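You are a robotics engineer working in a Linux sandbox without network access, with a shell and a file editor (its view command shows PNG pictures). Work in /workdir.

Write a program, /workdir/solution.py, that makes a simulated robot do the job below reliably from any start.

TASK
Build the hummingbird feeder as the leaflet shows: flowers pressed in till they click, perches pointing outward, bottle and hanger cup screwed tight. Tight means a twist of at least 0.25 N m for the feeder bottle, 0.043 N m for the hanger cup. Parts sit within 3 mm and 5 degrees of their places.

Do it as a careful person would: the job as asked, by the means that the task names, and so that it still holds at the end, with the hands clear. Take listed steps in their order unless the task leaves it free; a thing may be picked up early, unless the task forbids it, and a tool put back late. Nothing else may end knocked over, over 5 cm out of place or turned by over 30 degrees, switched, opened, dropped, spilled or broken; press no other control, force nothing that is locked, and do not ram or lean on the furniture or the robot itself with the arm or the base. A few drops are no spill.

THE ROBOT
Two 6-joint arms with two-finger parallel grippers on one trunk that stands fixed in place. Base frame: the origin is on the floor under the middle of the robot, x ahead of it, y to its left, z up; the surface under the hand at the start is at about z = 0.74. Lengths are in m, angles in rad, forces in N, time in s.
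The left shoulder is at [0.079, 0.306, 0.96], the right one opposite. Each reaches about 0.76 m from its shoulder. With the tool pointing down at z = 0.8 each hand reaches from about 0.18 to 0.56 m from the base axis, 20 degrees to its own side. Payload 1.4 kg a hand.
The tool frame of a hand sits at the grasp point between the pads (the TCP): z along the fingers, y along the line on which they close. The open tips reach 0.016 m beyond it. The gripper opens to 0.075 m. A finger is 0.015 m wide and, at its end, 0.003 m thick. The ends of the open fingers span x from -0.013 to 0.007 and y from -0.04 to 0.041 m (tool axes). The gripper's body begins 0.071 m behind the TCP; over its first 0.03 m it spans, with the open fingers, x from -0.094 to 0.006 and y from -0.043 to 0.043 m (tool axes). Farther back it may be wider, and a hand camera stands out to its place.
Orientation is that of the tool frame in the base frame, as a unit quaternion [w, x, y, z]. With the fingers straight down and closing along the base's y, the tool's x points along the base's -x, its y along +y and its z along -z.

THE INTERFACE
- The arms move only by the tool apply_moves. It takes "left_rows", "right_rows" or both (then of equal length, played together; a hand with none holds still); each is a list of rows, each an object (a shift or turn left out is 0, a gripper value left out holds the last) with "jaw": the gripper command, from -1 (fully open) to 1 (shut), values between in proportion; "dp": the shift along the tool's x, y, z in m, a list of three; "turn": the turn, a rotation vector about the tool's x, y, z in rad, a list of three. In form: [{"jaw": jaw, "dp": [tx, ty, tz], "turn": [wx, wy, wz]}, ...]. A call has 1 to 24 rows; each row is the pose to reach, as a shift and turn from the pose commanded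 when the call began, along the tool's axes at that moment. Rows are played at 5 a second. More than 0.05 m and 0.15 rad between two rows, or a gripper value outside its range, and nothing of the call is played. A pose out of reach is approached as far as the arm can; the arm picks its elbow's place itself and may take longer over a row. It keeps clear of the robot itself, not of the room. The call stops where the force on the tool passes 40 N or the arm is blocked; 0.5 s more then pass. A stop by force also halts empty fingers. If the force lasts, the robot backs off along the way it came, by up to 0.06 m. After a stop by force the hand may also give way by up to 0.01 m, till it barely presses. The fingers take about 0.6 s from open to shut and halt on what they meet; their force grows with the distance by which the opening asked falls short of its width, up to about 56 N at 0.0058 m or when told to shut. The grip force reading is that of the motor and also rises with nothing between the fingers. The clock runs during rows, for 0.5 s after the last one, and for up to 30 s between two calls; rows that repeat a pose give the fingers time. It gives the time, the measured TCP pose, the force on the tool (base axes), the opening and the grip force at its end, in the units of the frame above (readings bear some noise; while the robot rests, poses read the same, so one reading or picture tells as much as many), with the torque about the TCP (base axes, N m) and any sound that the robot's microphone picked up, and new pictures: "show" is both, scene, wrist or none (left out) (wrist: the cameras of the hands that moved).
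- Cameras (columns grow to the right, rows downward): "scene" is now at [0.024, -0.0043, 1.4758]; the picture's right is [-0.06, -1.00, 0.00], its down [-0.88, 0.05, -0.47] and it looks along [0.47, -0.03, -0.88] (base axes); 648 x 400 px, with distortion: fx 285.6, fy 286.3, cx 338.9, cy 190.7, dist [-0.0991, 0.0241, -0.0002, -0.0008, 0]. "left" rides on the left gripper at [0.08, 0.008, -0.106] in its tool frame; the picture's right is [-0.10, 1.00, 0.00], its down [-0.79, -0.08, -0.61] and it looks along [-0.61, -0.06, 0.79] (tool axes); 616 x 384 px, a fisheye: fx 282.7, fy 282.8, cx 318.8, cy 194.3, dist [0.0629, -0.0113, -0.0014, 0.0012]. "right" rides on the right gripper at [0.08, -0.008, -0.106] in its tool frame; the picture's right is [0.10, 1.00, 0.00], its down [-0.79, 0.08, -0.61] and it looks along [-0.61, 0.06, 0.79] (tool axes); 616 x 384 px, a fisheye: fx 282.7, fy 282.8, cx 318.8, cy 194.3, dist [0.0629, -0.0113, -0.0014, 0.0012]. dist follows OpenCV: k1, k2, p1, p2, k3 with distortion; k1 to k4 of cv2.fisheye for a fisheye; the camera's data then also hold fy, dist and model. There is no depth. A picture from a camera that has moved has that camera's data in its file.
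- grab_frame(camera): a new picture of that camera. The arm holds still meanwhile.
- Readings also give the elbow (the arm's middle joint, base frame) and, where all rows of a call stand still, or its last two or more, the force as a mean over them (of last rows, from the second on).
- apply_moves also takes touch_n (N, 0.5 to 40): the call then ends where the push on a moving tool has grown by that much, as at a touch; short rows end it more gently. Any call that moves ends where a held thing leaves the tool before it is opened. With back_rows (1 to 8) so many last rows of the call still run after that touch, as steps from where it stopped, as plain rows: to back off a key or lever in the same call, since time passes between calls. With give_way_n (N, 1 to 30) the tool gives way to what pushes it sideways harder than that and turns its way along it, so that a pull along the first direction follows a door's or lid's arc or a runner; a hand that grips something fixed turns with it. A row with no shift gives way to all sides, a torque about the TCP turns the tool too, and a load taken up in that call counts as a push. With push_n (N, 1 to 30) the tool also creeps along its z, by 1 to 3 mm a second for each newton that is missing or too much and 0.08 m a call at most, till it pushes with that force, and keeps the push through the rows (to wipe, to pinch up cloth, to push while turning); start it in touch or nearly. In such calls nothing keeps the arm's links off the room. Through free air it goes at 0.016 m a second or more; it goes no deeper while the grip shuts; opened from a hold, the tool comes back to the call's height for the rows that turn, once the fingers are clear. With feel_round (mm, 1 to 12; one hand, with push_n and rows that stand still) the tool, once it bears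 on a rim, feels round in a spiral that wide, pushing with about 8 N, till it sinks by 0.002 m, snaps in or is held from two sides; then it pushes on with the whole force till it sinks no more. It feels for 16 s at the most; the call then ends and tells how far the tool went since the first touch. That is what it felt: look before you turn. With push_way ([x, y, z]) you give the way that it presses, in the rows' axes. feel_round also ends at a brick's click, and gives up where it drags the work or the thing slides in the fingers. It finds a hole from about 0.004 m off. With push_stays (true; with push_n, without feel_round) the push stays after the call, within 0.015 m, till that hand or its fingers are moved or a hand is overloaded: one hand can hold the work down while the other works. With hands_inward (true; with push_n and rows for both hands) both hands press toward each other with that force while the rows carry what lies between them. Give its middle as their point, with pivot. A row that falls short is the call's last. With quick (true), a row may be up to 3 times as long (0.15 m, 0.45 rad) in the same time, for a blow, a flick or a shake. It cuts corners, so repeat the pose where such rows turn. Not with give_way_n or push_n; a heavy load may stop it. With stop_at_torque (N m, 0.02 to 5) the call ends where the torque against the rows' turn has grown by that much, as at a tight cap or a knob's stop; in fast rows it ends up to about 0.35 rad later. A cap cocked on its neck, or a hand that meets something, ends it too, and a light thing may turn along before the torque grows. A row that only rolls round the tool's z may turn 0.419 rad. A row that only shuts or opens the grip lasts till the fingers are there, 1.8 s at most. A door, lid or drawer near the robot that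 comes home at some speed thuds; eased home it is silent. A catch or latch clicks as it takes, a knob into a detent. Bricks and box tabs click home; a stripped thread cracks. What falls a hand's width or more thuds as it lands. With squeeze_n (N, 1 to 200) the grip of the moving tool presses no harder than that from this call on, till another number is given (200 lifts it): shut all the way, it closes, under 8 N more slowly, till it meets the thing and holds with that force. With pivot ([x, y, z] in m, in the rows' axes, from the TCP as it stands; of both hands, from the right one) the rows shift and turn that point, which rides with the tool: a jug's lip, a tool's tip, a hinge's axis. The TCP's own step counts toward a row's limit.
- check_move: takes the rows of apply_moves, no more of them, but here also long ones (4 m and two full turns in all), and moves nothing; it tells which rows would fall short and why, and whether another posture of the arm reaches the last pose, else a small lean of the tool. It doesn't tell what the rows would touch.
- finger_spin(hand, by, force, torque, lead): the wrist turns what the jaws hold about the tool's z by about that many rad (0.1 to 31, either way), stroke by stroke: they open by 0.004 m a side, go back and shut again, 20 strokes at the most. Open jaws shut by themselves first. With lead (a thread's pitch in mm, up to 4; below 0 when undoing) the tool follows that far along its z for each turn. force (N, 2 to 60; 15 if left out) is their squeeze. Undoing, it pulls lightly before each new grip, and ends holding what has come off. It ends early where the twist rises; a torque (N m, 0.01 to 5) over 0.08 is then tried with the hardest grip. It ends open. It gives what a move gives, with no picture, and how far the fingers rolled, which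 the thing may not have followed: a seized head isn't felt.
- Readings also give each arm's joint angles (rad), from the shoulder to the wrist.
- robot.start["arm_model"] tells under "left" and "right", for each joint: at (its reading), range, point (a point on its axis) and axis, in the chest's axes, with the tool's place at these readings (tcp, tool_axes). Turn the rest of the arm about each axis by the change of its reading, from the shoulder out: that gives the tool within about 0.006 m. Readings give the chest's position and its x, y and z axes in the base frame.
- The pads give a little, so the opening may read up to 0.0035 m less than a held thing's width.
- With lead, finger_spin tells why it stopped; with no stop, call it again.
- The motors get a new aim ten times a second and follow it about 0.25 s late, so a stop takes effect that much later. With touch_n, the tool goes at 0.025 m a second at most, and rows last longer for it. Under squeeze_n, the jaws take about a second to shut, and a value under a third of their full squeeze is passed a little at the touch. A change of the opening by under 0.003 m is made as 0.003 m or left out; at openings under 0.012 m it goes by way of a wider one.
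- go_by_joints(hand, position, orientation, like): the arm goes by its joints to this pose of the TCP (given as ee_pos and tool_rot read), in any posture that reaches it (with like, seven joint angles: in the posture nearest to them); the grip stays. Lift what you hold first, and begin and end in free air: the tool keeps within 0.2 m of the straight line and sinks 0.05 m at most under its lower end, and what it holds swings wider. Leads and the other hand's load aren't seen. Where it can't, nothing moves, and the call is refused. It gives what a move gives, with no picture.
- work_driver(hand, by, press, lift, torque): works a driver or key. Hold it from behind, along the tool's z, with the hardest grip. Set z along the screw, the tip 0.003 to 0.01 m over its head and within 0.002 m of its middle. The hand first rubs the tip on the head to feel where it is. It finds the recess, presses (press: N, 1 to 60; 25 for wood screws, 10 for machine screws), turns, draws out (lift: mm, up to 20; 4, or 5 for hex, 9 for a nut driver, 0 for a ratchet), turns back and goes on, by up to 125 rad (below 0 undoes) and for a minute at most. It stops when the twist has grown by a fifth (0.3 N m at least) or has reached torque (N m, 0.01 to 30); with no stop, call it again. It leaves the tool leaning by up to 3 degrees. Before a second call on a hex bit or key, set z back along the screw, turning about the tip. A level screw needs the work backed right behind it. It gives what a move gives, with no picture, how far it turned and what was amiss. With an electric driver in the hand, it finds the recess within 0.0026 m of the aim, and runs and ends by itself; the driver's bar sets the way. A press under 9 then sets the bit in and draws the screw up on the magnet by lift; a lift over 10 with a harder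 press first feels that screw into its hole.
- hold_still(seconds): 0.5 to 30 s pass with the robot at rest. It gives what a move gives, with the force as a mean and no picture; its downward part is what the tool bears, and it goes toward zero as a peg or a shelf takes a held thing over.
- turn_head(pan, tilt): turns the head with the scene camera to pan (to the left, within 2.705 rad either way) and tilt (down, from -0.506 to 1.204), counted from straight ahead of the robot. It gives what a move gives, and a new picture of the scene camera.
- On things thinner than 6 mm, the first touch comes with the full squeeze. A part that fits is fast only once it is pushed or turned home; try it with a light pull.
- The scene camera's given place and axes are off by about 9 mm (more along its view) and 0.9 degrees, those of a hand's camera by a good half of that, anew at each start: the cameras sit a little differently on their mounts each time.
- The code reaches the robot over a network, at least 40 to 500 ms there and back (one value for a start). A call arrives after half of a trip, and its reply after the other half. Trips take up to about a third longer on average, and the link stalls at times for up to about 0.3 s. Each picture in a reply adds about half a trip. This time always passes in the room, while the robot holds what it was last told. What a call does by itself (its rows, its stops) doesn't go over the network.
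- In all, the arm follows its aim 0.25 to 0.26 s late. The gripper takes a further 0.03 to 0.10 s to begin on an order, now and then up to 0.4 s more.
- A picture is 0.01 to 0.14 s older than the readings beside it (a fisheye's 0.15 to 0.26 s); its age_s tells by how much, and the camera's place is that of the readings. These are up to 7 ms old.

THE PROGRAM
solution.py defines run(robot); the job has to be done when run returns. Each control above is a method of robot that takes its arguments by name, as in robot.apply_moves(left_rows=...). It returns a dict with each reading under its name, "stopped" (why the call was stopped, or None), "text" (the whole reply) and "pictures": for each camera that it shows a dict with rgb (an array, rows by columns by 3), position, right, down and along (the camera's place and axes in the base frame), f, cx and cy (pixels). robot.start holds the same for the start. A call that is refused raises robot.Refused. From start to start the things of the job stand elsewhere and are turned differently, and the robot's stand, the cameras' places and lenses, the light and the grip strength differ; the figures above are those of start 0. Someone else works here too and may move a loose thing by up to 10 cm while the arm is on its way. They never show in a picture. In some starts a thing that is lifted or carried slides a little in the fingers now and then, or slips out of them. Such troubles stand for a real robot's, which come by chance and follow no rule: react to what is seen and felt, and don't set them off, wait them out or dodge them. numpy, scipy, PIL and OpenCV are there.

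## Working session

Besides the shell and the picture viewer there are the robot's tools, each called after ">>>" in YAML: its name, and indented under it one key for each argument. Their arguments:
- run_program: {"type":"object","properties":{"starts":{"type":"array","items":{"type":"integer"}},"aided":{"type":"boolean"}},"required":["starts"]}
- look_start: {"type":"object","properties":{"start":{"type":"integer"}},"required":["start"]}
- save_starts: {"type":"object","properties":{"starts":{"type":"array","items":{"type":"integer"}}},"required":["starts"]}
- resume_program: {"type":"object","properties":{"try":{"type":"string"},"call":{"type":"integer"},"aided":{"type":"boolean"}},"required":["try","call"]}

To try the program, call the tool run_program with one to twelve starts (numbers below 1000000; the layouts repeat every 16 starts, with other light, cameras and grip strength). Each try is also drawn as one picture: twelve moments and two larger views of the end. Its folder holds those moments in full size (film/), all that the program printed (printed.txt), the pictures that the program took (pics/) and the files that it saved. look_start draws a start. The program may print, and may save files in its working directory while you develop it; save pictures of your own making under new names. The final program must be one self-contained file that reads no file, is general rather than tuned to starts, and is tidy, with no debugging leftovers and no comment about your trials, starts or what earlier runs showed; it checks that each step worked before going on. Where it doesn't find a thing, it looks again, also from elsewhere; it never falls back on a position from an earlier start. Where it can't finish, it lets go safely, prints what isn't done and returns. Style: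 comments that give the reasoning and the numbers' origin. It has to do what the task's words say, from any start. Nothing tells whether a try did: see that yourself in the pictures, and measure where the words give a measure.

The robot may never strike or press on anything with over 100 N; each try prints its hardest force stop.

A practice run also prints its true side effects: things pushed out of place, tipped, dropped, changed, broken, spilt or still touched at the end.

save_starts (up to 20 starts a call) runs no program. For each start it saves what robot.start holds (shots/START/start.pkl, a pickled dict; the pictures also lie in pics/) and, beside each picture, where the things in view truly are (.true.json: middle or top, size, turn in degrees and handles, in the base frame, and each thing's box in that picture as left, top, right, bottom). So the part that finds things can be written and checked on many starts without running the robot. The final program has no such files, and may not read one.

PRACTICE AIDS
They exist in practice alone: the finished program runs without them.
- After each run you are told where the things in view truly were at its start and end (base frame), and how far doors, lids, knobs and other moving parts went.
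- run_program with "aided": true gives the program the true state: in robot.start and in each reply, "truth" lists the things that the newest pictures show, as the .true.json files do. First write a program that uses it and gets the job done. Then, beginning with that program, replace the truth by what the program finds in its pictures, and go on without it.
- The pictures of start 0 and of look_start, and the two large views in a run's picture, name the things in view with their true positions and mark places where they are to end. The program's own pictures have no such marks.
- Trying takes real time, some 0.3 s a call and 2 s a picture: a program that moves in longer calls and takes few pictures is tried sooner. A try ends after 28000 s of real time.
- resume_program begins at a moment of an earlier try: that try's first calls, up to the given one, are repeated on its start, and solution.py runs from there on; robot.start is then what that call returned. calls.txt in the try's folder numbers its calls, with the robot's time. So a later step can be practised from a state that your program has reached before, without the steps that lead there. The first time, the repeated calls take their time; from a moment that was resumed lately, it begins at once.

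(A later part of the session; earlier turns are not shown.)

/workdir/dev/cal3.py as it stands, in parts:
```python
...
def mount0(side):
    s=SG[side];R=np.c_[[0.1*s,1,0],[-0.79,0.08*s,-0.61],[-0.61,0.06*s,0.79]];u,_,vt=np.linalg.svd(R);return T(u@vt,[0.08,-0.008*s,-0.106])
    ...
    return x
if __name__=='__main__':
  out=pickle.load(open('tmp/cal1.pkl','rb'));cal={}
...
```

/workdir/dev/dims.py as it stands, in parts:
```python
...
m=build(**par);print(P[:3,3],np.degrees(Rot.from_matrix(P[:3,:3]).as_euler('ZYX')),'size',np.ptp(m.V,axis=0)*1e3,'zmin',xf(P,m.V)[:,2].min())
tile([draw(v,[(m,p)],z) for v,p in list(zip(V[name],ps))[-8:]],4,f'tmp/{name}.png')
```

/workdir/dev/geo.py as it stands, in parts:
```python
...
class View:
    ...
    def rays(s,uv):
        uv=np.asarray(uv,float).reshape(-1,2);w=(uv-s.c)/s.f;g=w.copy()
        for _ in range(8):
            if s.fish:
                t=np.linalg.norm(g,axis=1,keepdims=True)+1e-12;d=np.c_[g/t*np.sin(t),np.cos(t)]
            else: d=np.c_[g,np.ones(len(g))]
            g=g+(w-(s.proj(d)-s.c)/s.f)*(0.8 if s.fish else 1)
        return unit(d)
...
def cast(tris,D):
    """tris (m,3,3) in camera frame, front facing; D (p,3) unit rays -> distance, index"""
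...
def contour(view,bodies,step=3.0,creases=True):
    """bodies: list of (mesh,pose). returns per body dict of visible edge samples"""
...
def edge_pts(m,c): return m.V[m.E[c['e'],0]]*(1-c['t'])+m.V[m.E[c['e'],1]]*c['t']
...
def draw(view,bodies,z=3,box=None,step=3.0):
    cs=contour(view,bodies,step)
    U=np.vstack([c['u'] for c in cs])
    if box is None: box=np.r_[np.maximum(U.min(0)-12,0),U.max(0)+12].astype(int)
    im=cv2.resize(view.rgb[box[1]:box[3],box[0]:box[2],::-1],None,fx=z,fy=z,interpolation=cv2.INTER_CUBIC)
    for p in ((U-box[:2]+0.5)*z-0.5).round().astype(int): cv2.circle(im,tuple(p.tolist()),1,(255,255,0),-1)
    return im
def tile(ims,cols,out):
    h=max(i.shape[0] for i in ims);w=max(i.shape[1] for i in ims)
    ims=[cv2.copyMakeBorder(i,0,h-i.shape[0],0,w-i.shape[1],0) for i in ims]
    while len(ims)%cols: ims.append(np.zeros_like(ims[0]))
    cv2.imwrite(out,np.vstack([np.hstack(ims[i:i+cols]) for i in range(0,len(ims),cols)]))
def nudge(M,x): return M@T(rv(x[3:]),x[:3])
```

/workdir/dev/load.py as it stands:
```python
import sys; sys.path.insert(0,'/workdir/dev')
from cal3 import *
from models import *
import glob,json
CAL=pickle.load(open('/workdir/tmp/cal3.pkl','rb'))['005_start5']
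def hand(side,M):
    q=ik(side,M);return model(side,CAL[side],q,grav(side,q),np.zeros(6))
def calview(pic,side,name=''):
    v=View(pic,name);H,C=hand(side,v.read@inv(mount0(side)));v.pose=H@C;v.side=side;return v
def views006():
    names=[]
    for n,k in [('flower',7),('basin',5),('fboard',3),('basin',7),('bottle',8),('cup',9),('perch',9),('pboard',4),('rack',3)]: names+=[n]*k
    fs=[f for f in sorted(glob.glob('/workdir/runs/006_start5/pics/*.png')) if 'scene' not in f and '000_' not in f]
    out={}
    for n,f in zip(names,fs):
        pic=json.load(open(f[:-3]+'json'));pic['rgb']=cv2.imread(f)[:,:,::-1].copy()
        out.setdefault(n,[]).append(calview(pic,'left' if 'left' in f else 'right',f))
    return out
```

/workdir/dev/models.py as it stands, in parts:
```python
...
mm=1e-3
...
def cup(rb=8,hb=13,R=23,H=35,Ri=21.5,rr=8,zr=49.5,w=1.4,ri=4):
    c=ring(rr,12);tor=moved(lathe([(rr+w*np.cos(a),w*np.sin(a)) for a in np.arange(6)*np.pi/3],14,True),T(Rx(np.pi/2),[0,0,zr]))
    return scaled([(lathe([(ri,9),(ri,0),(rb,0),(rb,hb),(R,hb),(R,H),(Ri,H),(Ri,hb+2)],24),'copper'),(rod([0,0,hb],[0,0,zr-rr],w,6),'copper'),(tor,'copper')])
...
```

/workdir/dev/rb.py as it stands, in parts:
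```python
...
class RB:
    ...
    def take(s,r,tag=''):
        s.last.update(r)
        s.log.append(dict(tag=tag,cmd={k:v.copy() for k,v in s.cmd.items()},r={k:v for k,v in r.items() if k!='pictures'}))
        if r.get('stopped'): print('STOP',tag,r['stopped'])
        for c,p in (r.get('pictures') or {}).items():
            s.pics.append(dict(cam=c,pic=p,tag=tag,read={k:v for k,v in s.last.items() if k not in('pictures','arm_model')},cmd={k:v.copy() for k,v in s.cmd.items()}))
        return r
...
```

```bash
mkdir -p /workdir/dev/src; cd /workdir/dev/src
cat > 10_frames.py <<'E'
"""Build the hummingbird feeder: cover, three flowers, three perches, bottle, hanger cup.

The arms' readings are off by millimetres and degrees, the fits are below a millimetre.  So every
part has a shape model whose outline is fitted to the hand cameras' pictures, and one Kalman filter
estimates the parts' poses together with the errors of the arms and cameras.  Grasps, hand-overs
and paths are searched in that estimate.  Lengths are in m, except that shapes are drawn in mm.
"""
import cv2
import numpy as np
from scipy import fft, ndimage
from scipy.spatial import Delaunay, cKDTree
from scipy.spatial.transform import Rotation

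MM = 0.001
DEG = np.pi / 180
TABLE = 0.74
X, Y, Z = np.eye(3)


class Failed(Exception):
    """A step did not work; the caller may try it another way."""


# ---------------------------------------------------------------- frames (4 x 4, or stacks of them)

def unit(v):
    return v / (np.linalg.norm(v, axis=-1, keepdims=True) + 1e-15)


def ramp(value, zero, one):
    return np.clip((value - zero) / (one - zero), 0, 1)


def frame(rotation=np.eye(3), place=(0, 0, 0)):
    rotation, place = np.asarray(rotation), np.asarray(place)
    out = np.zeros(np.broadcast_shapes(rotation.shape[:-2], place.shape[:-1]) + (4, 4))
    out[..., :3, :3], out[..., :3, 3], out[..., 3, 3] = rotation, place, 1
    return out


def shift(x=0.0, y=0.0, z=0.0):
    return frame(place=np.stack(np.broadcast_arrays(x, y, z), -1))


def turn(axis, angle):
    cross = np.cross(np.eye(3), axis)
    angle = np.asarray(angle, float)[..., None, None]
    return frame(np.eye(3) + np.sin(angle) * cross + (1 - np.cos(angle)) * (cross @ cross))


def inverse(pose):
    back = np.swapaxes(pose[..., :3, :3], -1, -2)
    return frame(back, -(back @ pose[..., :3, 3:])[..., 0])


def apply(pose, points):
    return points @ np.swapaxes(pose[..., :3, :3], -1, -2) + pose[..., None, :3, 3]


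def to_twist(pose):
    """The shift and the rotation vector of a pose, as six numbers."""
    return np.concatenate([pose[..., :3, 3], Rotation.from_matrix(pose[..., :3, :3]).as_rotvec()], -1)


def from_twist(twist):
    return frame(Rotation.from_rotvec(twist[..., 3:]).as_matrix(), twist[..., :3])


def adjoint(pose):
    """Turns a small motion given in the pose's own axes into one about the base frame's origin."""
    rotation = pose[:3, :3]
    return np.block([[rotation, np.cross(np.eye(3), pose[:3, 3]) @ rotation], [np.zeros((3, 3)), rotation]])


def angle_between(a, b):
    trace = (a[..., :3, :3] * b[..., :3, :3]).sum((-1, -2))
    return np.arccos(np.clip((trace - 1) / 2, -1, 1))


def facing(direction):
    """Frames whose z points along the given unit vectors."""
    direction = np.asarray(direction, float)
    return turn(Z, np.arctan2(direction[..., 1], direction[..., 0])) @ turn(Y, np.arccos(direction[..., 2]))


def circle(count, period=2 * np.pi):
    return np.arange(count) * period / count


def combos(*stacks):
    """The product of one frame from each stack, for every choice."""
    out = np.eye(4)[None]
    for stack in stacks:
        out = (out[:, None] @ np.reshape(stack, (1, -1, 4, 4))).reshape(-1, 4, 4)
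    return out


def all_turns(directions, rolls, period=2 * np.pi):
    """Evenly spread orientations: z along a Fibonacci spiral, with several rolls about it."""
    k = np.arange(directions)
    return combos(turn(Z, k * np.pi * (3 - 5 ** 0.5)) @ turn(Y, np.arccos(1 - 2 * k / (directions - 1))),
                  turn(Z, circle(rolls, period)))


E
cat > 20_shapes.py <<'E'
# ---------------------------------------------------------------- shapes

NOTHING, RED, YELLOW, GREEN, COPPER, CLEAR, BOARD, DARK = range(8)


def ring(radius, count, centre=(0, 0), phase=0.0):
    """A polygon that stands for a circle: its corners lie as far outside as its sides lie inside."""
    angle = circle(count) + phase
    return np.add(centre, radius * (1 + (np.pi / count) ** 2 / 3) * np.c_[np.cos(angle), np.sin(angle)])


def polygon(half_width, count):
    angle = circle(count) + np.pi / count
    return half_width / np.cos(np.pi / count) * np.c_[np.cos(angle), np.sin(angle)]


def oblong(x0, x1, y0, y1):
    return np.array([[x1, y1], [x0, y1], [x0, y0], [x1, y0]], float)


def lifted(loop, z):
    return np.c_[loop, np.full(len(loop), z)]


def loft(sections, hollow=False):
    """A solid through (outline, height) sections, going up its outside and down its inside."""
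    loops = [lifted(*section) for section in sections]
    n, m = len(loops[0]), len(loops)
    i, j = np.arange(n), (np.arange(n) + 1) % n
    faces = []
    for k in range(m if hollow else m - 1):
        a, b = k * n, (k + 1) % m * n
        faces += [np.c_[a + i, a + j, b + j], np.c_[a + i, b + j, b + i]]
    if not hollow:
        loops += [loops[0].mean(0), loops[-1].mean(0)]
        top = (m - 1) * n
        faces += [np.c_[np.full(n, m * n), j, i], np.c_[np.full(n, m * n + 1), top + i, top + j]]
    return np.vstack(loops), np.vstack(faces)


def lathe(profile, count, centre=(0, 0), hollow=False):
    return loft([(ring(radius, count, centre), z) for radius, z in profile], hollow)


def tube(outer, inner, z0, z1, count, centre=(0, 0)):
    return lathe([(outer, z0), (outer, z1), (inner, z1), (inner, z0)], count, centre, True)


def square_tube(outer, inner, z0, z1, centre=(0, 0)):
    return loft([(polygon(h, 4) + centre, z) for h, z in ((outer, z0), (outer, z1), (inner, z1), (inner, z0))], True)


def prism(outline, z0, z1):
    return loft([(outline, z0), (outline, z1)])


def placed(solid, pose):
    return apply(pose, solid[0]), solid[1]


def rod(a, b, radius):
    way = np.subtract(b, a)
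    return placed(prism(ring(radius, 10), 0, np.linalg.norm(way)), shift(*a) @ facing(unit(way)))


def plate(outline, holes, z0, z1):
    loops = [outline] + holes
    points = np.vstack(loops)
    owner = np.repeat(np.arange(len(loops)), [len(loop) for loop in loops])
    flat = Delaunay(points).simplices
    flat = flat[~((owner[flat] == owner[flat[:, :1]]).all(1) & (owner[flat[:, 0]] > 0))]
    n = len(points)
    faces = [flat[:, ::-1], flat + n]
    for k in range(len(loops)):
        i = np.flatnonzero(owner == k)
        j = np.roll(i, 1 if k else -1)
        faces += [np.c_[i, j, j + n], np.c_[i, j + n, i + n]]
    return np.vstack([lifted(points, z0), lifted(points, z1)]), np.vstack(faces)


class Shape:
    """A triangle mesh from (solid in mm, colour) pairs, with its edges and points on its skin."""

    def __init__(self, solids):
        starts = np.cumsum([0] + [len(vertices) for (vertices, _), _ in solids])
        self.vertices = np.vstack([vertices for (vertices, _), _ in solids]) * MM
        self.faces = np.vstack([faces + start for ((_, faces), _), start in zip(solids, starts)])
        self.colours = np.concatenate([np.full(len(faces), colour) for (_, faces), colour in solids])
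        a, b, c = np.moveaxis(self.vertices[self.faces], 1, 0)
        self.normals = unit(np.cross(b - a, c - a))
        pairs = np.sort(np.vstack([self.faces[:, [k, k - 1]] for k in range(3)]), 1)
        order = np.lexsort(pairs.T)
        sides = (order % len(self.faces)).reshape(-1, 2)
        bend = (self.normals[sides[:, 0]] * self.normals[sides[:, 1]]).sum(1)
        bent = bend < 0.99999
        self.edges, self.sides, self.sharp = pairs[order][::2][bent], sides[bent], bend[bent] < 0.5
        self.centre = (self.vertices.min(0) + self.vertices.max(0)) / 2
        self.radius = np.linalg.norm(self.vertices - self.centre, axis=1).max()
        self._skins, self._tree = {}, None

    def skin(self, spacing):
        """Points on the surface, one for each cube of that size, and their colours."""
        if spacing not in self._skins:
            corners = self.vertices[self.faces]
            area = np.linalg.norm(np.cross(corners[:, 1] - corners[:, 0], corners[:, 2] - corners[:, 0]), axis=1)
            face = np.repeat(np.arange(len(area)), np.ceil(2.5 * area / spacing ** 2).astype(int))
            shares = np.random.default_rng(0).dirichlet([1, 1, 1], len(face))
            points = (corners[face] * shares[..., None]).sum(1)
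            keep = np.unique(np.round(points / spacing) @ [1, 1e3, 1e6], return_index=True)[1]
            self._skins[spacing] = points[keep], self.colours[face[keep]]
        return self._skins[spacing]

    def distance(self, points, limit):
        if self._tree is None:
            self._tree = cKDTree(self.skin(1.2 * MM)[0])
        return np.minimum(self._tree.query(points, distance_upper_bound=limit, eps=0.05)[0], limit)


# The sizes below come from fitting these shapes to close pictures of the parts.  A part's z runs
# up its axis as mounted, from the end that goes in first.
THIRDS = circle(3)
TUBE_CIRCLE, SOCKET_CIRCLE = 40, 65


def on_thirds(radius):
    return radius * np.c_[np.cos(THIRDS), np.sin(THIRDS)]


def basin_shape(outer=56.5, inner=53, rim=26, floor=3, neck_outer=17, neck_inner=13.7, neck_top=39.5,
                tube_outer=7.1, tube_inner=4.35, tube_top=32, socket_outer=8.3, socket_inner=5.3,
                socket_foot=3, socket_top=22.5):
    socket = square_tube(socket_outer, socket_inner, socket_foot, socket_top, (SOCKET_CIRCLE, 0))
    return Shape([(lathe([(outer, 0), (outer, rim), (inner, rim), (inner, floor)], 48), CLEAR),
                  (tube(neck_outer, neck_inner, floor, neck_top, 24), CLEAR)]
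                 + [(tube(tube_outer, tube_inner, floor, tube_top, 14, c), CLEAR) for c in on_thirds(TUBE_CIRCLE)]
                 + [(placed(socket, turn(Z, a)), RED) for a in THIRDS])


def cover_shape(outer=57, thick=3, hole=8.1, collar_outer=23.3, collar_inner=18.3, top=17.6):
    holes = [ring(collar_inner + 1, 24)] + [ring(hole, 16, c) for c in on_thirds(TUBE_CIRCLE)]
    return Shape([(plate(ring(outer, 48), holes, 0, thick), RED),
                  (tube(collar_outer, collar_inner, 0.01, top, 32), RED)])


def flower_shape(stem=3.6, tip=2.6, under=14.5, top=23.5, petal=4.8, petal_circle=7.4):
    angle = circle(36)
    aside = (angle + np.pi / 6) % (np.pi / 3) - np.pi / 6
    reach = petal_circle * np.cos(aside) + np.sqrt(petal ** 2 - (petal_circle * np.sin(aside)) ** 2)
    head = reach[:, None] * np.c_[np.cos(angle), np.sin(angle)]
    return Shape([(lathe([(tip, 0), (stem, 1.5), (stem, under + 1)], 12), YELLOW), (prism(head, under, top), YELLOW)])


def perch_shape(peg=5, tip=3.5, taper=3, under=17, block=6.5, top=33.5, arm_z=23, arm=33.5, bar=21, wire=2.4):
    return Shape([(loft([(polygon(tip, 4), 0), (polygon(peg, 4), taper), (polygon(peg, 4), under + 1)]), GREEN),
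                  (prism(polygon(block, 4), under, top), GREEN),
                  (rod((0, 0, arm_z), (arm, 0, arm_z), wire), GREEN),
                  (rod((arm, -bar, arm_z), (arm, bar, arm_z), wire), GREEN)])


def bottle_shape(neck=12.5, neck_top=20, shoulder=16.6, flat=28, belly0=31, belly1=121, crown=17.5,
                 crown_top=133, cap=15.7, cap_top=137, stud=3.75, top=147):
    body = [(shoulder, neck_top), (flat, belly0), (flat, belly1), (crown, crown_top)]
    return Shape([(prism(ring(neck, 20), 0, neck_top + 1), RED),
                  (loft([(polygon(half, 8), z) for half, z in body]), RED),
                  (prism(ring(cap, 20), crown_top - 1, cap_top), RED),
                  (prism(ring(stud, 10), cap_top - 1, top), RED)])


def cup_shape(boss=8.3, bore=4, under=13, outer=22.5, inner=21, rim=34, eye=8.5, eye_z=49, wire=1.4):
    wall = [(bore, 9), (bore, 0), (boss, 0), (boss, under), (outer, under), (outer, rim), (inner, rim), (inner, under + 2)]
    hoop = lathe([(eye + wire * np.cos(a), wire * np.sin(a)) for a in circle(6)], 14, hollow=True)
    return Shape([(lathe(wall, 24), COPPER), (rod((0, 0, under), (0, 0, eye_z - eye), wire), COPPER),
                  (placed(hoop, shift(z=eye_z) @ turn(X, np.pi / 2)), COPPER)])


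def board_shape(length, width, fittings):
    slab = prism(oblong(-length / 2, length / 2, -width / 2, width / 2), 0, 8)
    return Shape([(solid, BOARD) for solid in [slab] + fittings])


def rack_shape(ring_x=-42, outer=21, inner=13.5, top=30, pin_x=48, pin=3, pin_top=20):
    return board_shape(190, 90, [tube(outer, inner, 7, top, 20, (ring_x, 0)),
                                 prism(ring(pin, 8, (pin_x, 0)), 7, pin_top)])


def flower_board_shape(pitch=75, outer=7.5, inner=4.5, top=24):
    return board_shape(220, 60, [tube(outer, inner, 7, top, 12, (x, 0)) for x in (-pitch, 0, pitch)])


def perch_board_shape(pitch=75, socket_y=18, outer=8.5, inner=5.5, socket_top=24, post_y=-14, post_x=5, post=4, top=29):
    places = (-pitch, 0, pitch)
    return board_shape(230, 80, [square_tube(outer, inner, 7, socket_top, (x, socket_y)) for x in places]
                       + [prism(oblong(x - post_x, x + post_x, post_y - post, post_y + post), 7, top) for x in places])


# A finger in the tool frame: z, its slanted edge's x (the straight edge is at FINGER_EDGE), and how
# far its inner and outer faces lie from the pad's plane.
FINGER = np.array([[-56, -96.3, 3.8, 26], [-42, -62.2, 3.1, 20.5], [-30, -45.7, 2.5, 15.4], [-20, -37.2, 1.9, 11],
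                   [-10, -28.3, 1.4, 7.1], [0, -20, 0.9, 5.5], [8, -11.8, 0.4, 4], [14.8, -3.8, 0, 3]])
FINGER_EDGE = 7.6
FULL_OPENING = 0.075


def fingers_shape(opening):
    half = opening / MM / 2
    return Shape([(loft([(oblong(x, FINGER_EDGE, *sorted([side * (half + inner), side * (half + outer)])), z)
                         for z, x, inner, outer in FINGER]), DARK) for side in (-1, 1)])


E
cat > 30_vision.py <<'E'
# ---------------------------------------------------------------- pictures

WOOD = np.array([0.31, 0.43])  # the table's log(R/G) and log(G/B); a camera's cast is counted from it


def chroma(image):
    logs = np.log(np.maximum(image, 0) + 4)  # the 4 keeps the grain of dark pixels from looking coloured
    return logs[..., 0] - logs[..., 1], logs[..., 1] - logs[..., 2]


def colour_cast(rgb):
    a, b = chroma(rgb.astype(np.float32))
    wood = (a > 0.2) & (a < 0.5) & (b > 0.3) & (b < 0.65)
    if wood.sum() < 2000:
        return np.zeros(2)
    return np.array([np.median(a[wood]), np.median(b[wood])]) - WOOD


def likeness(colour, image, cast):
    """How far (0 to 1) each pixel has that colour.  Ratios of channels, so shade does not matter.

    Typical (a, b): red (1.4, 0.1), yellow (0.2, 1.5), green (-0.5, 0.5), copper (0.7, 0.85), the clear
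    basin (0.18, 0.05), boards (0.2, 0.33).  The ramps run between these and the table's.
    """
    a, b = chroma(image)
    a, b = a - cast[0], b - cast[1]
    if colour == RED:
        return ramp(a - b, 0.25, 0.7)
    if colour == YELLOW:
        return ramp(b - a, 0.35, 0.9) * ramp(a, -0.2, -0.05)
    if colour == GREEN:
        return ramp(a, 0.1, -0.3) * ramp(b, 0.08, 0.22)
    if colour == COPPER:
        return ramp(a + b, 0.85, 1.35) * ramp(abs(a - b), 0.75, 0.45)
    if colour == CLEAR:
        return ramp(b, 0.36, 0.16) * ramp(a, 0.02, 0.1) * ramp(a - b, 0.7, 0.35)
    if colour == BOARD:
        return ramp(a, 0.5, 0.18) * ramp(a, 0.0, 0.08) * ramp(b, 0.1, 0.2) * ramp(b, 1.0, 0.7)
    return ramp(image.max(-1), 140, 70) * ramp(np.maximum(a, b), 0.3, 0.1)


def cast_rays(triangles, rays):
    """For unit rays from the origin: distance to the nearest front-facing triangle, and its index."""
    a, b, c = np.moveaxis(triangles, 1, 0)
    single = rays.astype(np.float32)
    inside = True
    for u, v in ((a, b), (b, c), (c, a)):
        inside = inside & (single @ np.cross(u, v).T.astype(np.float32) <= 0)
    ray, face = np.nonzero(inside)
    normal = np.cross(b - a, c - a)[face]
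    depth = (normal * a[face]).sum(1) / ((normal * rays[ray]).sum(1) - 1e-20)
    order = np.argsort(-depth)
    order = order[depth[order] > 0]
    distance, index = np.full(len(rays), 9.0), np.full(len(rays), -1)
    distance[ray[order]], index[ray[order]] = depth[order], face[order]
    return distance, index


class View:
    """One picture, with its lens and the pose that its camera is believed to have had."""

    def __init__(self, picture, camera, cast):
        self.image = cv2.GaussianBlur(picture["rgb"].astype(np.float32), (0, 0), 0.6)
        self.camera, self.cast, self.pose = camera, cast, camera.pose()
        self.focal = np.array([picture["f"], picture["fy"]])
        self.middle = np.array([picture["cx"], picture["cy"]])
        self.dist, self.fisheye = np.asarray(picture["dist"], float), picture["model"] == "fisheye"

    def project(self, points):
        """Pixels of points given in the camera's frame, by OpenCV's two lens models."""
        x, y, z = np.moveaxis(points, -1, 0)
        k = self.dist
        if self.fisheye:
            r = np.hypot(x, y) + 1e-12
            angle = np.arctan2(r, z)
            gain = angle * np.polyval([k[3], k[2], k[1], k[0], 1], angle ** 2) / r
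            return np.stack([x * gain, y * gain], -1) * self.focal + self.middle
        x, y = x / z, y / z
        r2 = x * x + y * y
        gain = np.polyval([k[4], k[1], k[0], 1], r2)
        return np.stack([x * gain + 2 * k[2] * x * y + k[3] * (r2 + 2 * x * x),
                         y * gain + k[2] * (r2 + 2 * y * y) + 2 * k[3] * x * y], -1) * self.focal + self.middle

    def shows(self, points):
        """Whether points in the camera's frame are in the picture; a fisheye is black beyond 1 rad."""
        pixels = self.project(points)
        return ((unit(points)[..., 2] > 0.54) & (pixels > 4).all(-1)
                & (pixels < np.array(self.image.shape[1::-1]) - 5).all(-1))

    def sample(self, pixels):
        pixels = pixels.astype(np.float32)
        return cv2.remap(self.image, pixels[..., 0], pixels[..., 1], cv2.INTER_CUBIC)

    def from_above(self, xs, ys, z):
        """The picture as it falls on a level plane (rows along x), black where it does not reach."""
        grid = np.stack(np.broadcast_arrays(xs[:, None], ys[None], z), -1)
        points = apply(inverse(self.pose), grid)
        return self.sample(self.project(points)) * self.shows(points)[..., None]

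    def onto_plane(self, points, z):
        """Where the camera sees these points against a level plane (x and y)."""
        eye = self.pose[:3, 3]
        return eye[:2] + (points[..., :2] - eye[:2]) * (z - eye[2]) / np.minimum(points[..., 2:] - eye[2], -0.01)

    def outline(self, shape, pose, bodies):
        """Visible points, 3 px apart, on a shape's silhouette and creases.  bodies: all that may hide them.

        Gives the points in the camera's frame, the way across the edge from its nearer to its farther side,
        and the colours on these two sides.
        """
        to_camera = inverse(self.pose)

        def seen(body, body_pose):
            local = to_camera @ body_pose
            vertices = apply(local, body.vertices)
            return vertices, ((body.normals @ local[:3, :3].T) * vertices[body.faces[:, 0]]).sum(1) < 0

        def cone(body, body_pose):
            centre = apply(to_camera @ body_pose, body.centre)[0]
            ratio = body.radius / np.linalg.norm(centre)
            return unit(centre), np.arcsin(ratio) if ratio < 1 else np.pi

        vertices, front = seen(shape, pose)
        sides = front[shape.sides]
        edge = np.flatnonzero((sides[:, 0] != sides[:, 1]) | (shape.sharp & sides.all(1)))
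        a, b = vertices[shape.edges[edge, 0]], vertices[shape.edges[edge, 1]]
        length = np.linalg.norm(unit(a) - unit(b), axis=1) * self.focal[0] + 1e-9
        ends = np.cumsum(length)
        step = np.clip(ends[-1] / 150, 1.5, 3.0)
        along = np.arange(step / 2, ends[-1], step)
        k = np.searchsorted(ends, along)
        points = b[k] + (a[k] - b[k]) * ((ends[k] - along) / length[k])[:, None]
        inside = self.shows(points)
        points, k = points[inside], k[inside]
        across = unit(np.cross(b[k] - a[k], points))

        axis, spread = cone(shape, pose)
        triangles, colours = [], []
        for body, body_pose in bodies:
            other_axis, other_spread = cone(body, body_pose)
            if np.arccos(np.clip(axis @ other_axis, -1, 1)) < spread + other_spread:
                vertices, front = seen(body, body_pose)
                triangles.append(vertices[body.faces[front]])
                colours.append(body.colours[front])
        triangles, colours = np.vstack(triangles), np.concatenate(colours + [[NOTHING]])
        (d0, f0), (d1, f1) = (cast_rays(triangles, unit(unit(points) + side * 0.7 / self.focal[0] * across))
                              for side in (-1, 1))
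        flip = d1 < d0
        near, far = colours[np.where(flip, f1, f0)], colours[np.where(flip, f0, f1)]
        keep = ((np.minimum(d0, d1) > np.linalg.norm(points, axis=1) - 2 * MM) & np.isin(near, shape.colours)
                & ((abs(d0 - d1) > 2 * MM) | shape.sharp[edge[k]] | (near != far)))
        return points[keep], np.where(flip[:, None], -across, across)[keep], near[keep], far[keep]

    def find_edges(self, pixels, normals, near, far, reach):
        """How far along its normal each edge point's match lies in the picture, and a weight for it.

        A match is a peak of the colour gradient where the shape's colour ends; shadows do not pass that.
        """
        offsets = np.arange(-reach - 2, reach + 2.01, 0.5)
        strip = self.sample(pixels[:, None] + normals[:, None] * offsets[:, None])
        slope = np.linalg.norm(strip[:, 2:] - strip[:, :-2], axis=2)
        before, here, after = slope[:, 2:-4], slope[:, 3:-3], slope[:, 4:-2]
        offsets = offsets[4:-4]
        own = np.zeros(strip.shape[:2])
        for colour in np.unique(near):
            own[near == colour] = likeness(colour, strip[near == colour], self.cast)
        inner, outer = own[:, :-8], own[:, 8:]
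        drop = np.where(near == BOARD, 0.2, 0.5)[:, None]
        gate = np.where((near == far)[:, None], np.maximum(inner, outer), np.clip((inner - outer) / drop, 0, 1))
        gate = gate * ramp(here, 2, 7) * (here >= before) * (here > after)
        best = (gate * np.minimum(here, 40) ** 0.5 * np.exp(-(offsets / reach) ** 2)).argmax(1)
        pick = np.arange(len(best)), best
        bend = np.minimum(before[pick] - 2 * here[pick] + after[pick], -1e-6)
        return offsets[best] + np.clip(0.25 * (before[pick] - after[pick]) / bend, -0.3, 0.3), gate[pick]

    def measure(self, shape, pose, bodies, reach):
        """Normal equations (6 x 6, 6) for the motion that lays the shape on its edges in the picture,
        and the counts of outline points (found, expected)."""
        points, across, near, far = self.outline(shape, pose, bodies)
        crease = near == far
        if crease.all():
            return np.zeros((6, 6)), np.zeros(6), np.zeros(2)
        pixels = self.project(points)
        slopes = np.stack([self.project(points + 1e-6 * axis) - pixels for axis in np.eye(3)], -1) / 1e-6
        tangent = unit((slopes @ np.cross(across, points)[..., None])[..., 0])
        normals = np.c_[tangent[:, 1], -tangent[:, 0]]
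        pull = (normals[:, None] @ slopes)[:, 0]
        outward = np.sign((pull * across).sum(1))[:, None]
        offset, weight = self.find_edges(pixels, normals * outward, near, far, reach)
        # Creases are faint and close together, so they only count once the silhouette is in place.
        share = np.where(crease, 0.4 * (reach <= 3), 1.0)
        count = np.array([(share * (weight > 0.3) * ramp(abs(offset), 1.6, 0.6)).sum(), share.sum()])
        weight = weight * share / (1 + (offset / (0.4 * reach)) ** 2) ** 2
        # Neighbours share their errors (blur, glints, the shape's own): at most 40 count as independent.
        weight *= min(1.0, 40 / share.sum()) / (0.2 * reach) ** 2
        pull = pull * outward @ self.pose[:3, :3].T
        rows = np.c_[pull, np.cross(apply(self.pose, points), pull)]
        return rows.T @ (rows * weight[:, None]), rows.T @ (weight * offset), count


def match_poses(views, points, colours, turns, around, reach, heights, count, hide):
    """Poses of a body on the table that best explain the colour patches near a place, best first.

    Each turn's silhouette is drawn on a level plane and slid over the picture of that plane, by FFT.
    hide: points of other known things, whose patches are blanked.
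    """
    centre = (points.min(0) + points.max(0)) / 2
    radius = np.linalg.norm(points - centre, axis=1).max()
    cell = match_cell(radius)
    size = fft.next_fast_len(int(2 * (1.15 * radius + reach) / cell) + 4, True)
    steps = (np.arange(size) - size // 2) * cell
    plane = TABLE + min(radius / 2, 0.02)
    # A band-pass makes the score rest on outlines, so that it bears gaps and touching neighbours.
    wave = np.hypot(*np.meshgrid(fft.fftfreq(size), fft.rfftfreq(size), indexing="ij")) * 2 * np.pi
    band = (np.exp(-(0.5 * wave) ** 2) * (1 - 0.9 * np.exp(-(3 * wave) ** 2))).astype(np.float32)
    patches = []
    for view in views:
        patch = view.from_above(around[0] + steps, around[1] + steps, plane)
        free = 1 - stamp(view.onto_plane(hide, plane), around[0] + steps, around[1] + steps)
        patches.append({c: fft.rfft2((likeness(c, patch, view.cast) * free).astype(np.float32))
                        for c in np.unique(colours)})
    found = []
    slide = fft.fftfreq(size) * size * cell
    too_far = np.hypot(slide[:, None], slide) > reach
    for some in np.array_split(turns, len(turns) * max(len(points), size * size) // 400000 + 1):
        cloud = apply(some, points - centre)
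        middle = np.c_[np.tile(around[:2], (len(some), 1)), TABLE - cloud[..., 2].min(1)]
        cloud += middle[:, None]
        total = np.zeros((len(heights), len(some), size, size), np.float32)
        for view, patch in zip(views, patches):
            order = np.argsort(cloud[..., 2], axis=1) if len(patch) > 1 else np.arange(len(points))[None]
            cells = np.round((view.onto_plane(cloud, plane) - around[:2]) / cell).astype(int) + size // 2
            cells = np.take_along_axis(np.clip(cells, 0, size - 1), order[..., None], 1)
            drawn = np.zeros((len(some), size, size), np.uint8)
            drawn[np.arange(len(some))[:, None], cells[..., 0], cells[..., 1]] = colours[order]
            spectra = {c: fft.rfft2((drawn == c).astype(np.float32)) for c in patch}
            score = fft.irfft2(sum(spectra[c].conj() * band * patch[c] for c in patch), (size, size))
            score /= np.sqrt(sum(abs(s) ** 2 * band for s in spectra.values()).sum((1, 2)))[:, None, None]
            spot = np.r_[around[:2], plane]
            for k, height in enumerate(heights):
                parallax = (view.onto_plane(spot + height * Z, plane) - spot[:2]) / cell
                total[k] += np.roll(score, -np.round(parallax).astype(int), (1, 2))
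        total[:, :, too_far] = -np.inf
        flat = np.moveaxis(total, 0, 1).reshape(len(some), -1)
        k, i, j = np.unravel_index(flat.argmax(1), (len(heights), size, size))
        poses = frame(place=middle + np.c_[slide[i], slide[j], np.take(heights, k)]) @ some @ shift(*-centre)
        found += zip(flat.max(1), poses)
    best = []
    for _, pose in sorted(found, key=lambda entry: -entry[0]):
        if all(angle_between(pose, other) > 0.4 for other in best):
            best.append(pose)
        if len(best) == count:
            break
    return best


def match_cell(radius):
    return float(np.clip(round(radius / 14, 4), 1.5 * MM, 4 * MM))


def stamp(points, xs, ys):
    """A map over xs, ys that is 1 in and next to the cells that hold the points."""
    cells = np.round((points - [xs[0], ys[0]]) / (xs[1] - xs[0])).astype(int)
    cells = cells[(cells >= 0).all(1) & (cells < [len(xs), len(ys)]).all(1)]
    out = np.zeros((len(xs), len(ys)), np.uint8)
    out[cells[:, 0], cells[:, 1]] = 1
    return cv2.dilate(out, np.ones((3, 3), np.uint8))


E
cat > /workdir/dev/build.py <<'E'
import glob,os
def source(): return ''.join(open(f).read() for f in sorted(glob.glob('/workdir/dev/src/*.py'))).rstrip()+'\n'
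def build():
    s=source();p='/workdir/dev/sol.py'
    if not os.path.exists(p) or open(p).read()!=s: open(p,'w').write(s)
build()
E
cd /workdir; cat > /tmp/v.py <<'E'
import sys; sys.path.insert(0,'/workdir/dev')
from load import *
import pickle
V=views006();W=np.eye(4)
# board fittings: back-project features of the rack / perch board / flower board
ims=[]
for n,k,c,z in(('rack',1,(0.32,-0.36),.77),('pboard',0,(0.445,-0.43),.764),('pboard',1,(0.445,-0.43),.764),('fboard',2,(0.45,0.09),.764)):
    v=V[n][k];X,Y=np.meshgrid(c[0]+np.arange(.07,-.07,-.0004),c[1]+np.arange(.15,-.15,-.0004),indexing='ij')
    u=v.pix(np.stack([X,Y,X*0+z],-1)).astype(np.float32);ims.append(cv2.remap(v.rgb,u[...,0],u[...,1],cv2.INTER_CUBIC)[:,:,::-1])
tile(ims,2,'/workdir/tmp/a.png')
E
python /tmp/v.py; python -c "
import json
print([(x['name'],x['centre'],x['yaw']) for x in json.load(open('/workdir/shots/5/pics/000_scene.true.json'))['things'] if 'board' in x['name'] or 'rack' in x['name']])"
```

```text
[('bottle rack', [0.33, -0.36, 0.755], -90.0), ('perch board', [0.455, -0.43, 0.755], -90.0), ('flower board', [0.465, 0.119, 0.752], -85.0)]
```

View /workdir/tmp/a.png

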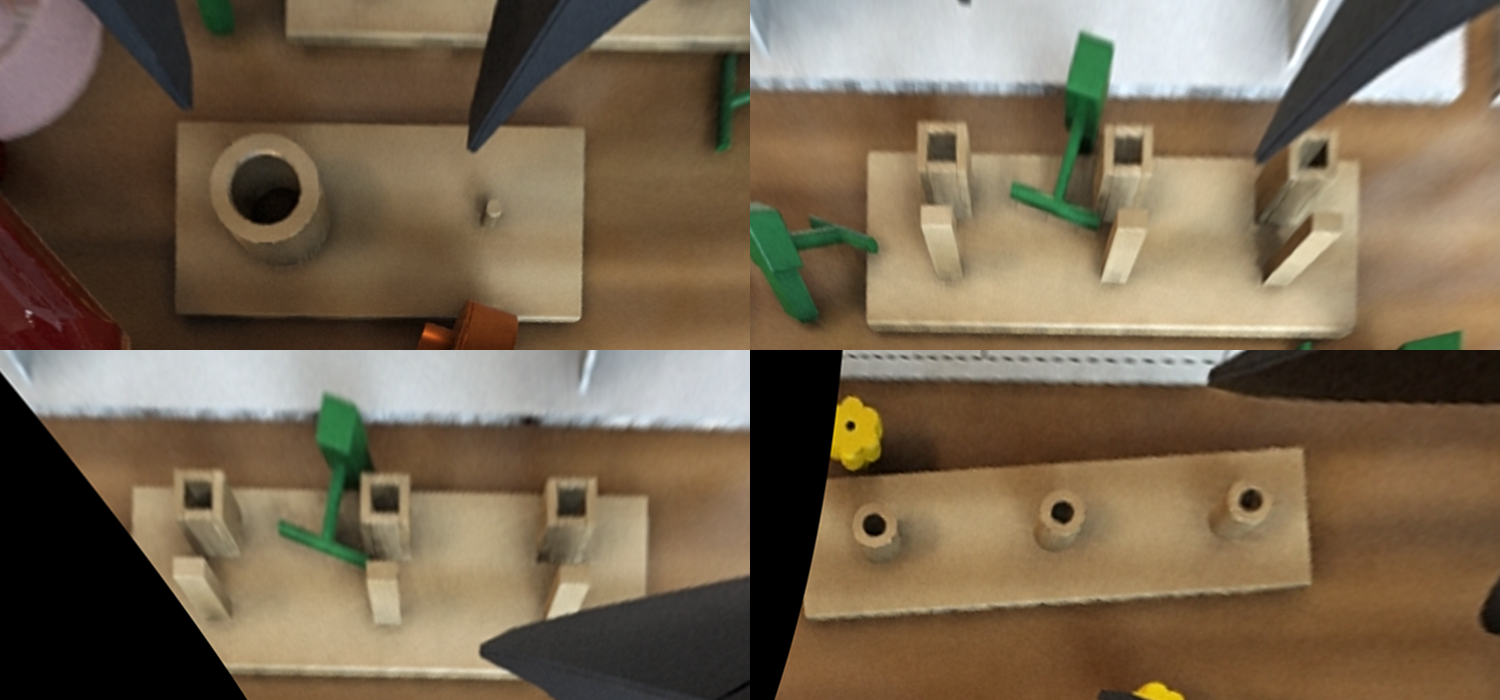

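```bash
cd /workdir; cat > dev/dims2.py <<'E'
import sys; sys.path.insert(0,'/workdir/dev')
import build, sol as S, inspect, time
from load import *
class Cam:
    def __init__(s,M): s.M=M
    def pose(s): return s.M
def newview(v):
    w=S.View(dict(rgb=v.rgb,f=v.f[0],fy=v.f[1],cx=v.c[0],cy=v.c[1],dist=v.k,model='fisheye' if v.fish else 'radial'),Cam(v.pose),np.zeros(2));return w
class Old:
    def __init__(s,sh): s.V,s.F,s.C,s.N,s.E,s.EF,s.sharp=sh.vertices,sh.faces,sh.colours.astype(str),sh.normals,sh.edges,sh.sides,sh.sharp
FING=Old(S.fingers_shape(0.075))
def occ(v): return [(FING,v.pose@inv(nudge(mount0(v.side),CAL[v.side][6:12])))]
def defaults(f): return {k:float(p.default) for k,p in inspect.signature(f).parameters.items()}
def fitdims(build,par,free,views,P,sched,psig=(.01,.01,.01,.1,.1,.1),vs=(0.0007,0.004),dw=1.0):
    par=dict(par);n=len(views);acc=np.zeros((n+1,6));nv=[newview(v) for v in views]
    for reach,fd in sched:
        m=Old(build(**par));ms=[Old(build(**{**par,k:par[k]+0.01})) for k in free] if fd else []
        nf=len(ms);N=nf+6*n+6;H=np.zeros((N,N));g=np.zeros(N);stat=[]
        for i,v in enumerate(views):
            Pi=nudge(P,acc[i]);c=contour(v,[(m,Pi)]+occ(v),2.0)[0]
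            k=c['ci']!='7';c={a:b[k] for a,b in c.items()}
            if not len(c['u']): continue
            ci=np.array([int(x or 0) for x in c['ci']]);co=np.array([int(x or 0) for x in c['co']])
            X=edge_pts(m,c);r,st=nv[i].find_edges(c['u'],c['n'],ci,co,reach)
            f=lambda Q,Y:((v.pix(xf(Q,Y))-c['u'])*c['n']).sum(1)
            J=np.zeros((len(X),N))
            for k,mk in enumerate(ms):
                Y=mk.V[m.E[c['e'],0]]*(1-c['t'])+mk.V[m.E[c['e'],1]]*c['t'];J[:,k]=f(Pi,Y)/0.01
            for k in range(6): J[:,N-6+k]=J[:,nf+6*i+k]=f(nudge(Pi,np.eye(6)[k]*1e-6),X)/1e-6
            w=st*np.where(ci==co,0.4*(reach<=5),1)/(1+(r/(0.4*reach))**2)**2/(0.3*reach)**2
            H+=J.T@(J*w[:,None]);g+=J.T@(w*r);s=ci!=co;stat.append(round(float(np.mean(((st>.3)*S.ramp(abs(r),1.6,.6))[s])),2))
        pw=np.r_[[vs[0]]*3+[vs[1]]*3];pw=np.r_[np.tile(pw,n),psig]**-2.
        H+=np.diag(np.r_[[dw]*nf,pw]);g[nf:]-=pw*acc.ravel()
        x=np.linalg.solve(H,g)
        for k in range(nf): par[free[k]]+=x[k]
        acc+=x[nf:].reshape(-1,6);P=nudge(P,x[-6:])
    sd=np.sqrt(np.diag(np.linalg.inv(H)))[:nf]
    print(', '.join(f'{k}={par[k]:.2f}({s:.2f})' for k,s in zip(free,sd)),stat)
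    return par,P,[nudge(P,a) for a in acc[:-1]]
if __name__=='__main__':
  V=views006();flat=lambda n,p=2*np.pi:S.turn(S.Z,S.circle(n,p))
  cfg=dict(flower=(S.flower_shape,(.376,.079),S.all_turns(100,2,np.pi/3),5),basin=(S.basin_shape,(.41,-.172),flat(24,2*np.pi/3),2),bottle=(S.bottle_shape,(.275,-.2),S.all_turns(400,2,np.pi/4),2),
    cup=(S.cup_shape,(.245,-.405),S.all_turns(180,3,np.pi),3.3),perch=(S.perch_shape,(.37,-.545),S.all_turns(150,20),4),
    rack=(S.rack_shape,(.312,-.36),flat(120),1.2),pboard=(S.perch_board_shape,(.437,-.43),flat(120),1.2),fboard=(S.flower_board_shape,(.455,.116),flat(60,np.pi),1.2))
  for name in sys.argv[1:]:
    build_,c,turns,z=cfg[name];sh=build_();vs=V[name];t=time.time()
    pts,col=sh.skin(0.7*S.match_cell(sh.radius))
    Ps=S.match_poses([newview(v) for v in vs[:2]],pts,col,turns,np.array(c),0.03,(0,.004,.008),4,np.zeros((0,3)))
    print(name,len(pts),'match %.1fs'%(time.time()-t),[np.r_[P[:3,3]*1e3,np.degrees(Rot.from_matrix(P[:3,:3]).as_euler('ZYX'))].round().astype(int).tolist() for P in Ps])
    par=defaults(build_);P=Ps[0]
    if name in('rack','pboard'): P=[p for p in Ps if p[1,0]<0][0]
    par,P,ps=fitdims(build_,par,list(par),vs,P,[(10,0)]*4+[(7,0)]*3+[(5,1)]*4+[(3,1)]*4+[(2,1)]*4,vs=(0.001,0.004))
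    m=Old(build_(**par));print('  ',P[:3,3],np.degrees(Rot.from_matrix(P[:3,:3]).as_euler('ZYX')),'size',np.ptp(m.V,axis=0)*1e3,'zmin',xf(P,m.V)[:,2].min())
    tile([draw(v,[(m,p)],z) for v,p in list(zip(vs,ps))[-8:]],4,f'tmp/{name}.png')
E
OMP_NUM_THREADS=1 python dev/dims2.py flower basin bottle cup perch rack pboard fboard 2>&1 | tail -40
```

```text
flower 1815 match 0.1s [[376, 76, 740, 0, 0, 0], [376, 76, 740, 30, 0, 0], [378, 74, 741, 138, 12, 0], [378, 74, 740, 168, 10, 6]]
stem=3.64(0.08), tip=2.47(0.40), under=15.80(0.22), top=23.66(0.23), petal=4.84(0.08), petal_circle=7.53(0.10) [0.97, 0.97, 0.99, 0.96, 0.95, 0.95, 0.98]
   [0.38 0.08 0.74] [0.49 0.06 0.02] size [24.74 22.7  23.66] zmin 0.740701285849802
basin 7706 match 0.1s [[410, -171, 740, 60, 0, 0], [409, -168, 748, 85, 0, 0], [413, -172, 740, 110, 0, 0], [410, -173, 740, 10, 0, 0]]
outer=56.59(0.02), inner=53.11(0.02), rim=22.92(0.07), floor=1.53(0.08), neck_outer=17.18(0.03), neck_inner=13.59(0.03), neck_top=35.38(0.07), tube_outer=7.17(0.02), tube_inner=4.33(0.03), tube_top=29.00(0.07), socket_outer=8.32(0.02), socket_inner=5.29(0.03), socket_foot=-2.25(0.09), socket_top=19.10(0.07) [0.91, 0.89, 0.95, 0.95, 0.97, 0.88, 0.89, 0.97, 0.96, 0.92, 0.94, 0.93]
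   [ 0.41 -0.17  0.74] [59.13 -0.19 -0.32] size [129.99 135.3   37.63] zmin 0.7410323962651342
bottle 3927 match 0.6s [[224, -248, 767, 37, 88, 0], [340, -158, 764, -141, 84, 0], [330, -155, 770, -45, 67, 89], [226, -259, 779, 145, 67, 102]]
neck=12.44(0.33), neck_top=19.89(0.26), shoulder=20.78(0.25), flat=24.94(0.07), belly0=25.91(0.32), belly1=122.62(0.50), crown=17.07(0.82), crown_top=131.88(0.47), cap=13.02(0.28), cap_top=140.08(0.40), stud=2.42(0.44), top=144.36(0.48) [0.58, 0.37, 0.63, 0.6, 0.72, 0.6, 0.72, 0.62]
   [ 0.23 -0.25  0.77] [ 13.43  89.26 -27.73] size [ 49.89  49.89 144.36] zmin 0.7408914706003453
cup 4529 match 0.5s [[253, -379, 762, -107, 86, 0], [257, -382, 765, -32, -30, 95], [257, -382, 765, -27, 30, 95], [238, -424, 766, -109, 83, -180]]
boss=9.52(0.08), bore=5.30(0.14), under=12.81(0.08), outer=22.53(0.10), inner=20.23(0.13), rim=32.84(0.15), eye=8.64(0.08), eye_z=46.94(0.22), wire=1.62(0.03) [0.89, 0.75, 0.77, 0.89, 0.85, 0.83, 0.85, 0.77, 0.81]
   [ 0.25 -0.38  0.76] [ 26.09  89.2  133.9 ] size [45.32 45.32 57.11] zmin 0.7390999406086782
perch 1355 match 1.2s [[366, -567, 742, 73, 32, 0], [371, -552, 774, 96, 16, 180], [366, -568, 742, 131, 18, 26], [371, -544, 780, 76, 32, 180]]
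peg=5.08(0.03), tip=3.53(0.15), taper=2.72(0.17), under=18.82(0.14), block=6.59(0.03), top=34.23(0.17), arm_z=25.08(0.16), arm=33.56(0.13), bar=21.16(0.10), wire=2.51(0.02) [0.93, 0.96, 0.92, 0.94, 0.93, 0.92, 0.97, 0.9, 0.96]
   [ 0.37 -0.57  0.74] [86.37 36.04 -0.42] size [42.61 42.31 34.23] zmin 0.7381485497439848
rack 5857 match 0.1s [[320, -388, 740, -78, 0, 0], [320, -388, 740, 102, 0, 0], [320, -364, 740, -102, 0, 0], [320, -364, 740, 78, 0, 0]]
ring_x=-45.48(0.22), outer=20.12(0.11), inner=12.43(0.11), top=31.65(0.43), pin_x=47.92(0.51), pin=3.26(0.40), pin_top=20.77(0.91) [0.68, 0.49, 0.63]
   [ 0.32 -0.39  0.74] [-89.97   1.51  -1.91] size [190.    90.    31.65] zmin 0.7329518312601057
pboard 6302 match 0.1s [[453, -442, 740, -81, 0, 0], [453, -438, 740, 99, 0, 0], [409, -422, 740, 39, 0, 0], [409, -422, 740, -141, 0, 0]]
pitch=74.35(0.10), socket_y=17.69(0.18), outer=8.80(0.06), inner=5.18(0.11), socket_top=25.12(0.17), post_y=-13.77(0.16), post_x=5.06(0.07), post=4.04(0.09), top=30.39(0.20) [0.24, 0.32, 0.27, 0.21]
   [ 0.45 -0.43  0.74] [-86.38  -2.34   5.93] size [230.    80.    30.39] zmin 0.7275137923443793
fboard 4600 match 0.1s [[451, 120, 744, 96, 0, 0], [463, 120, 740, 72, 0, 0], [447, 120, 744, 120, 0, 0], [427, 112, 740, 42, 0, 0]]
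pitch=75.99(0.17), outer=7.97(0.10), inner=4.16(0.14), top=23.31(0.17) [0.78, 0.98, 0.95]
   [0.46 0.12 0.74] [93.76  0.17  3.08] size [220.    60.    23.31] zmin 0.7378136372506012
```

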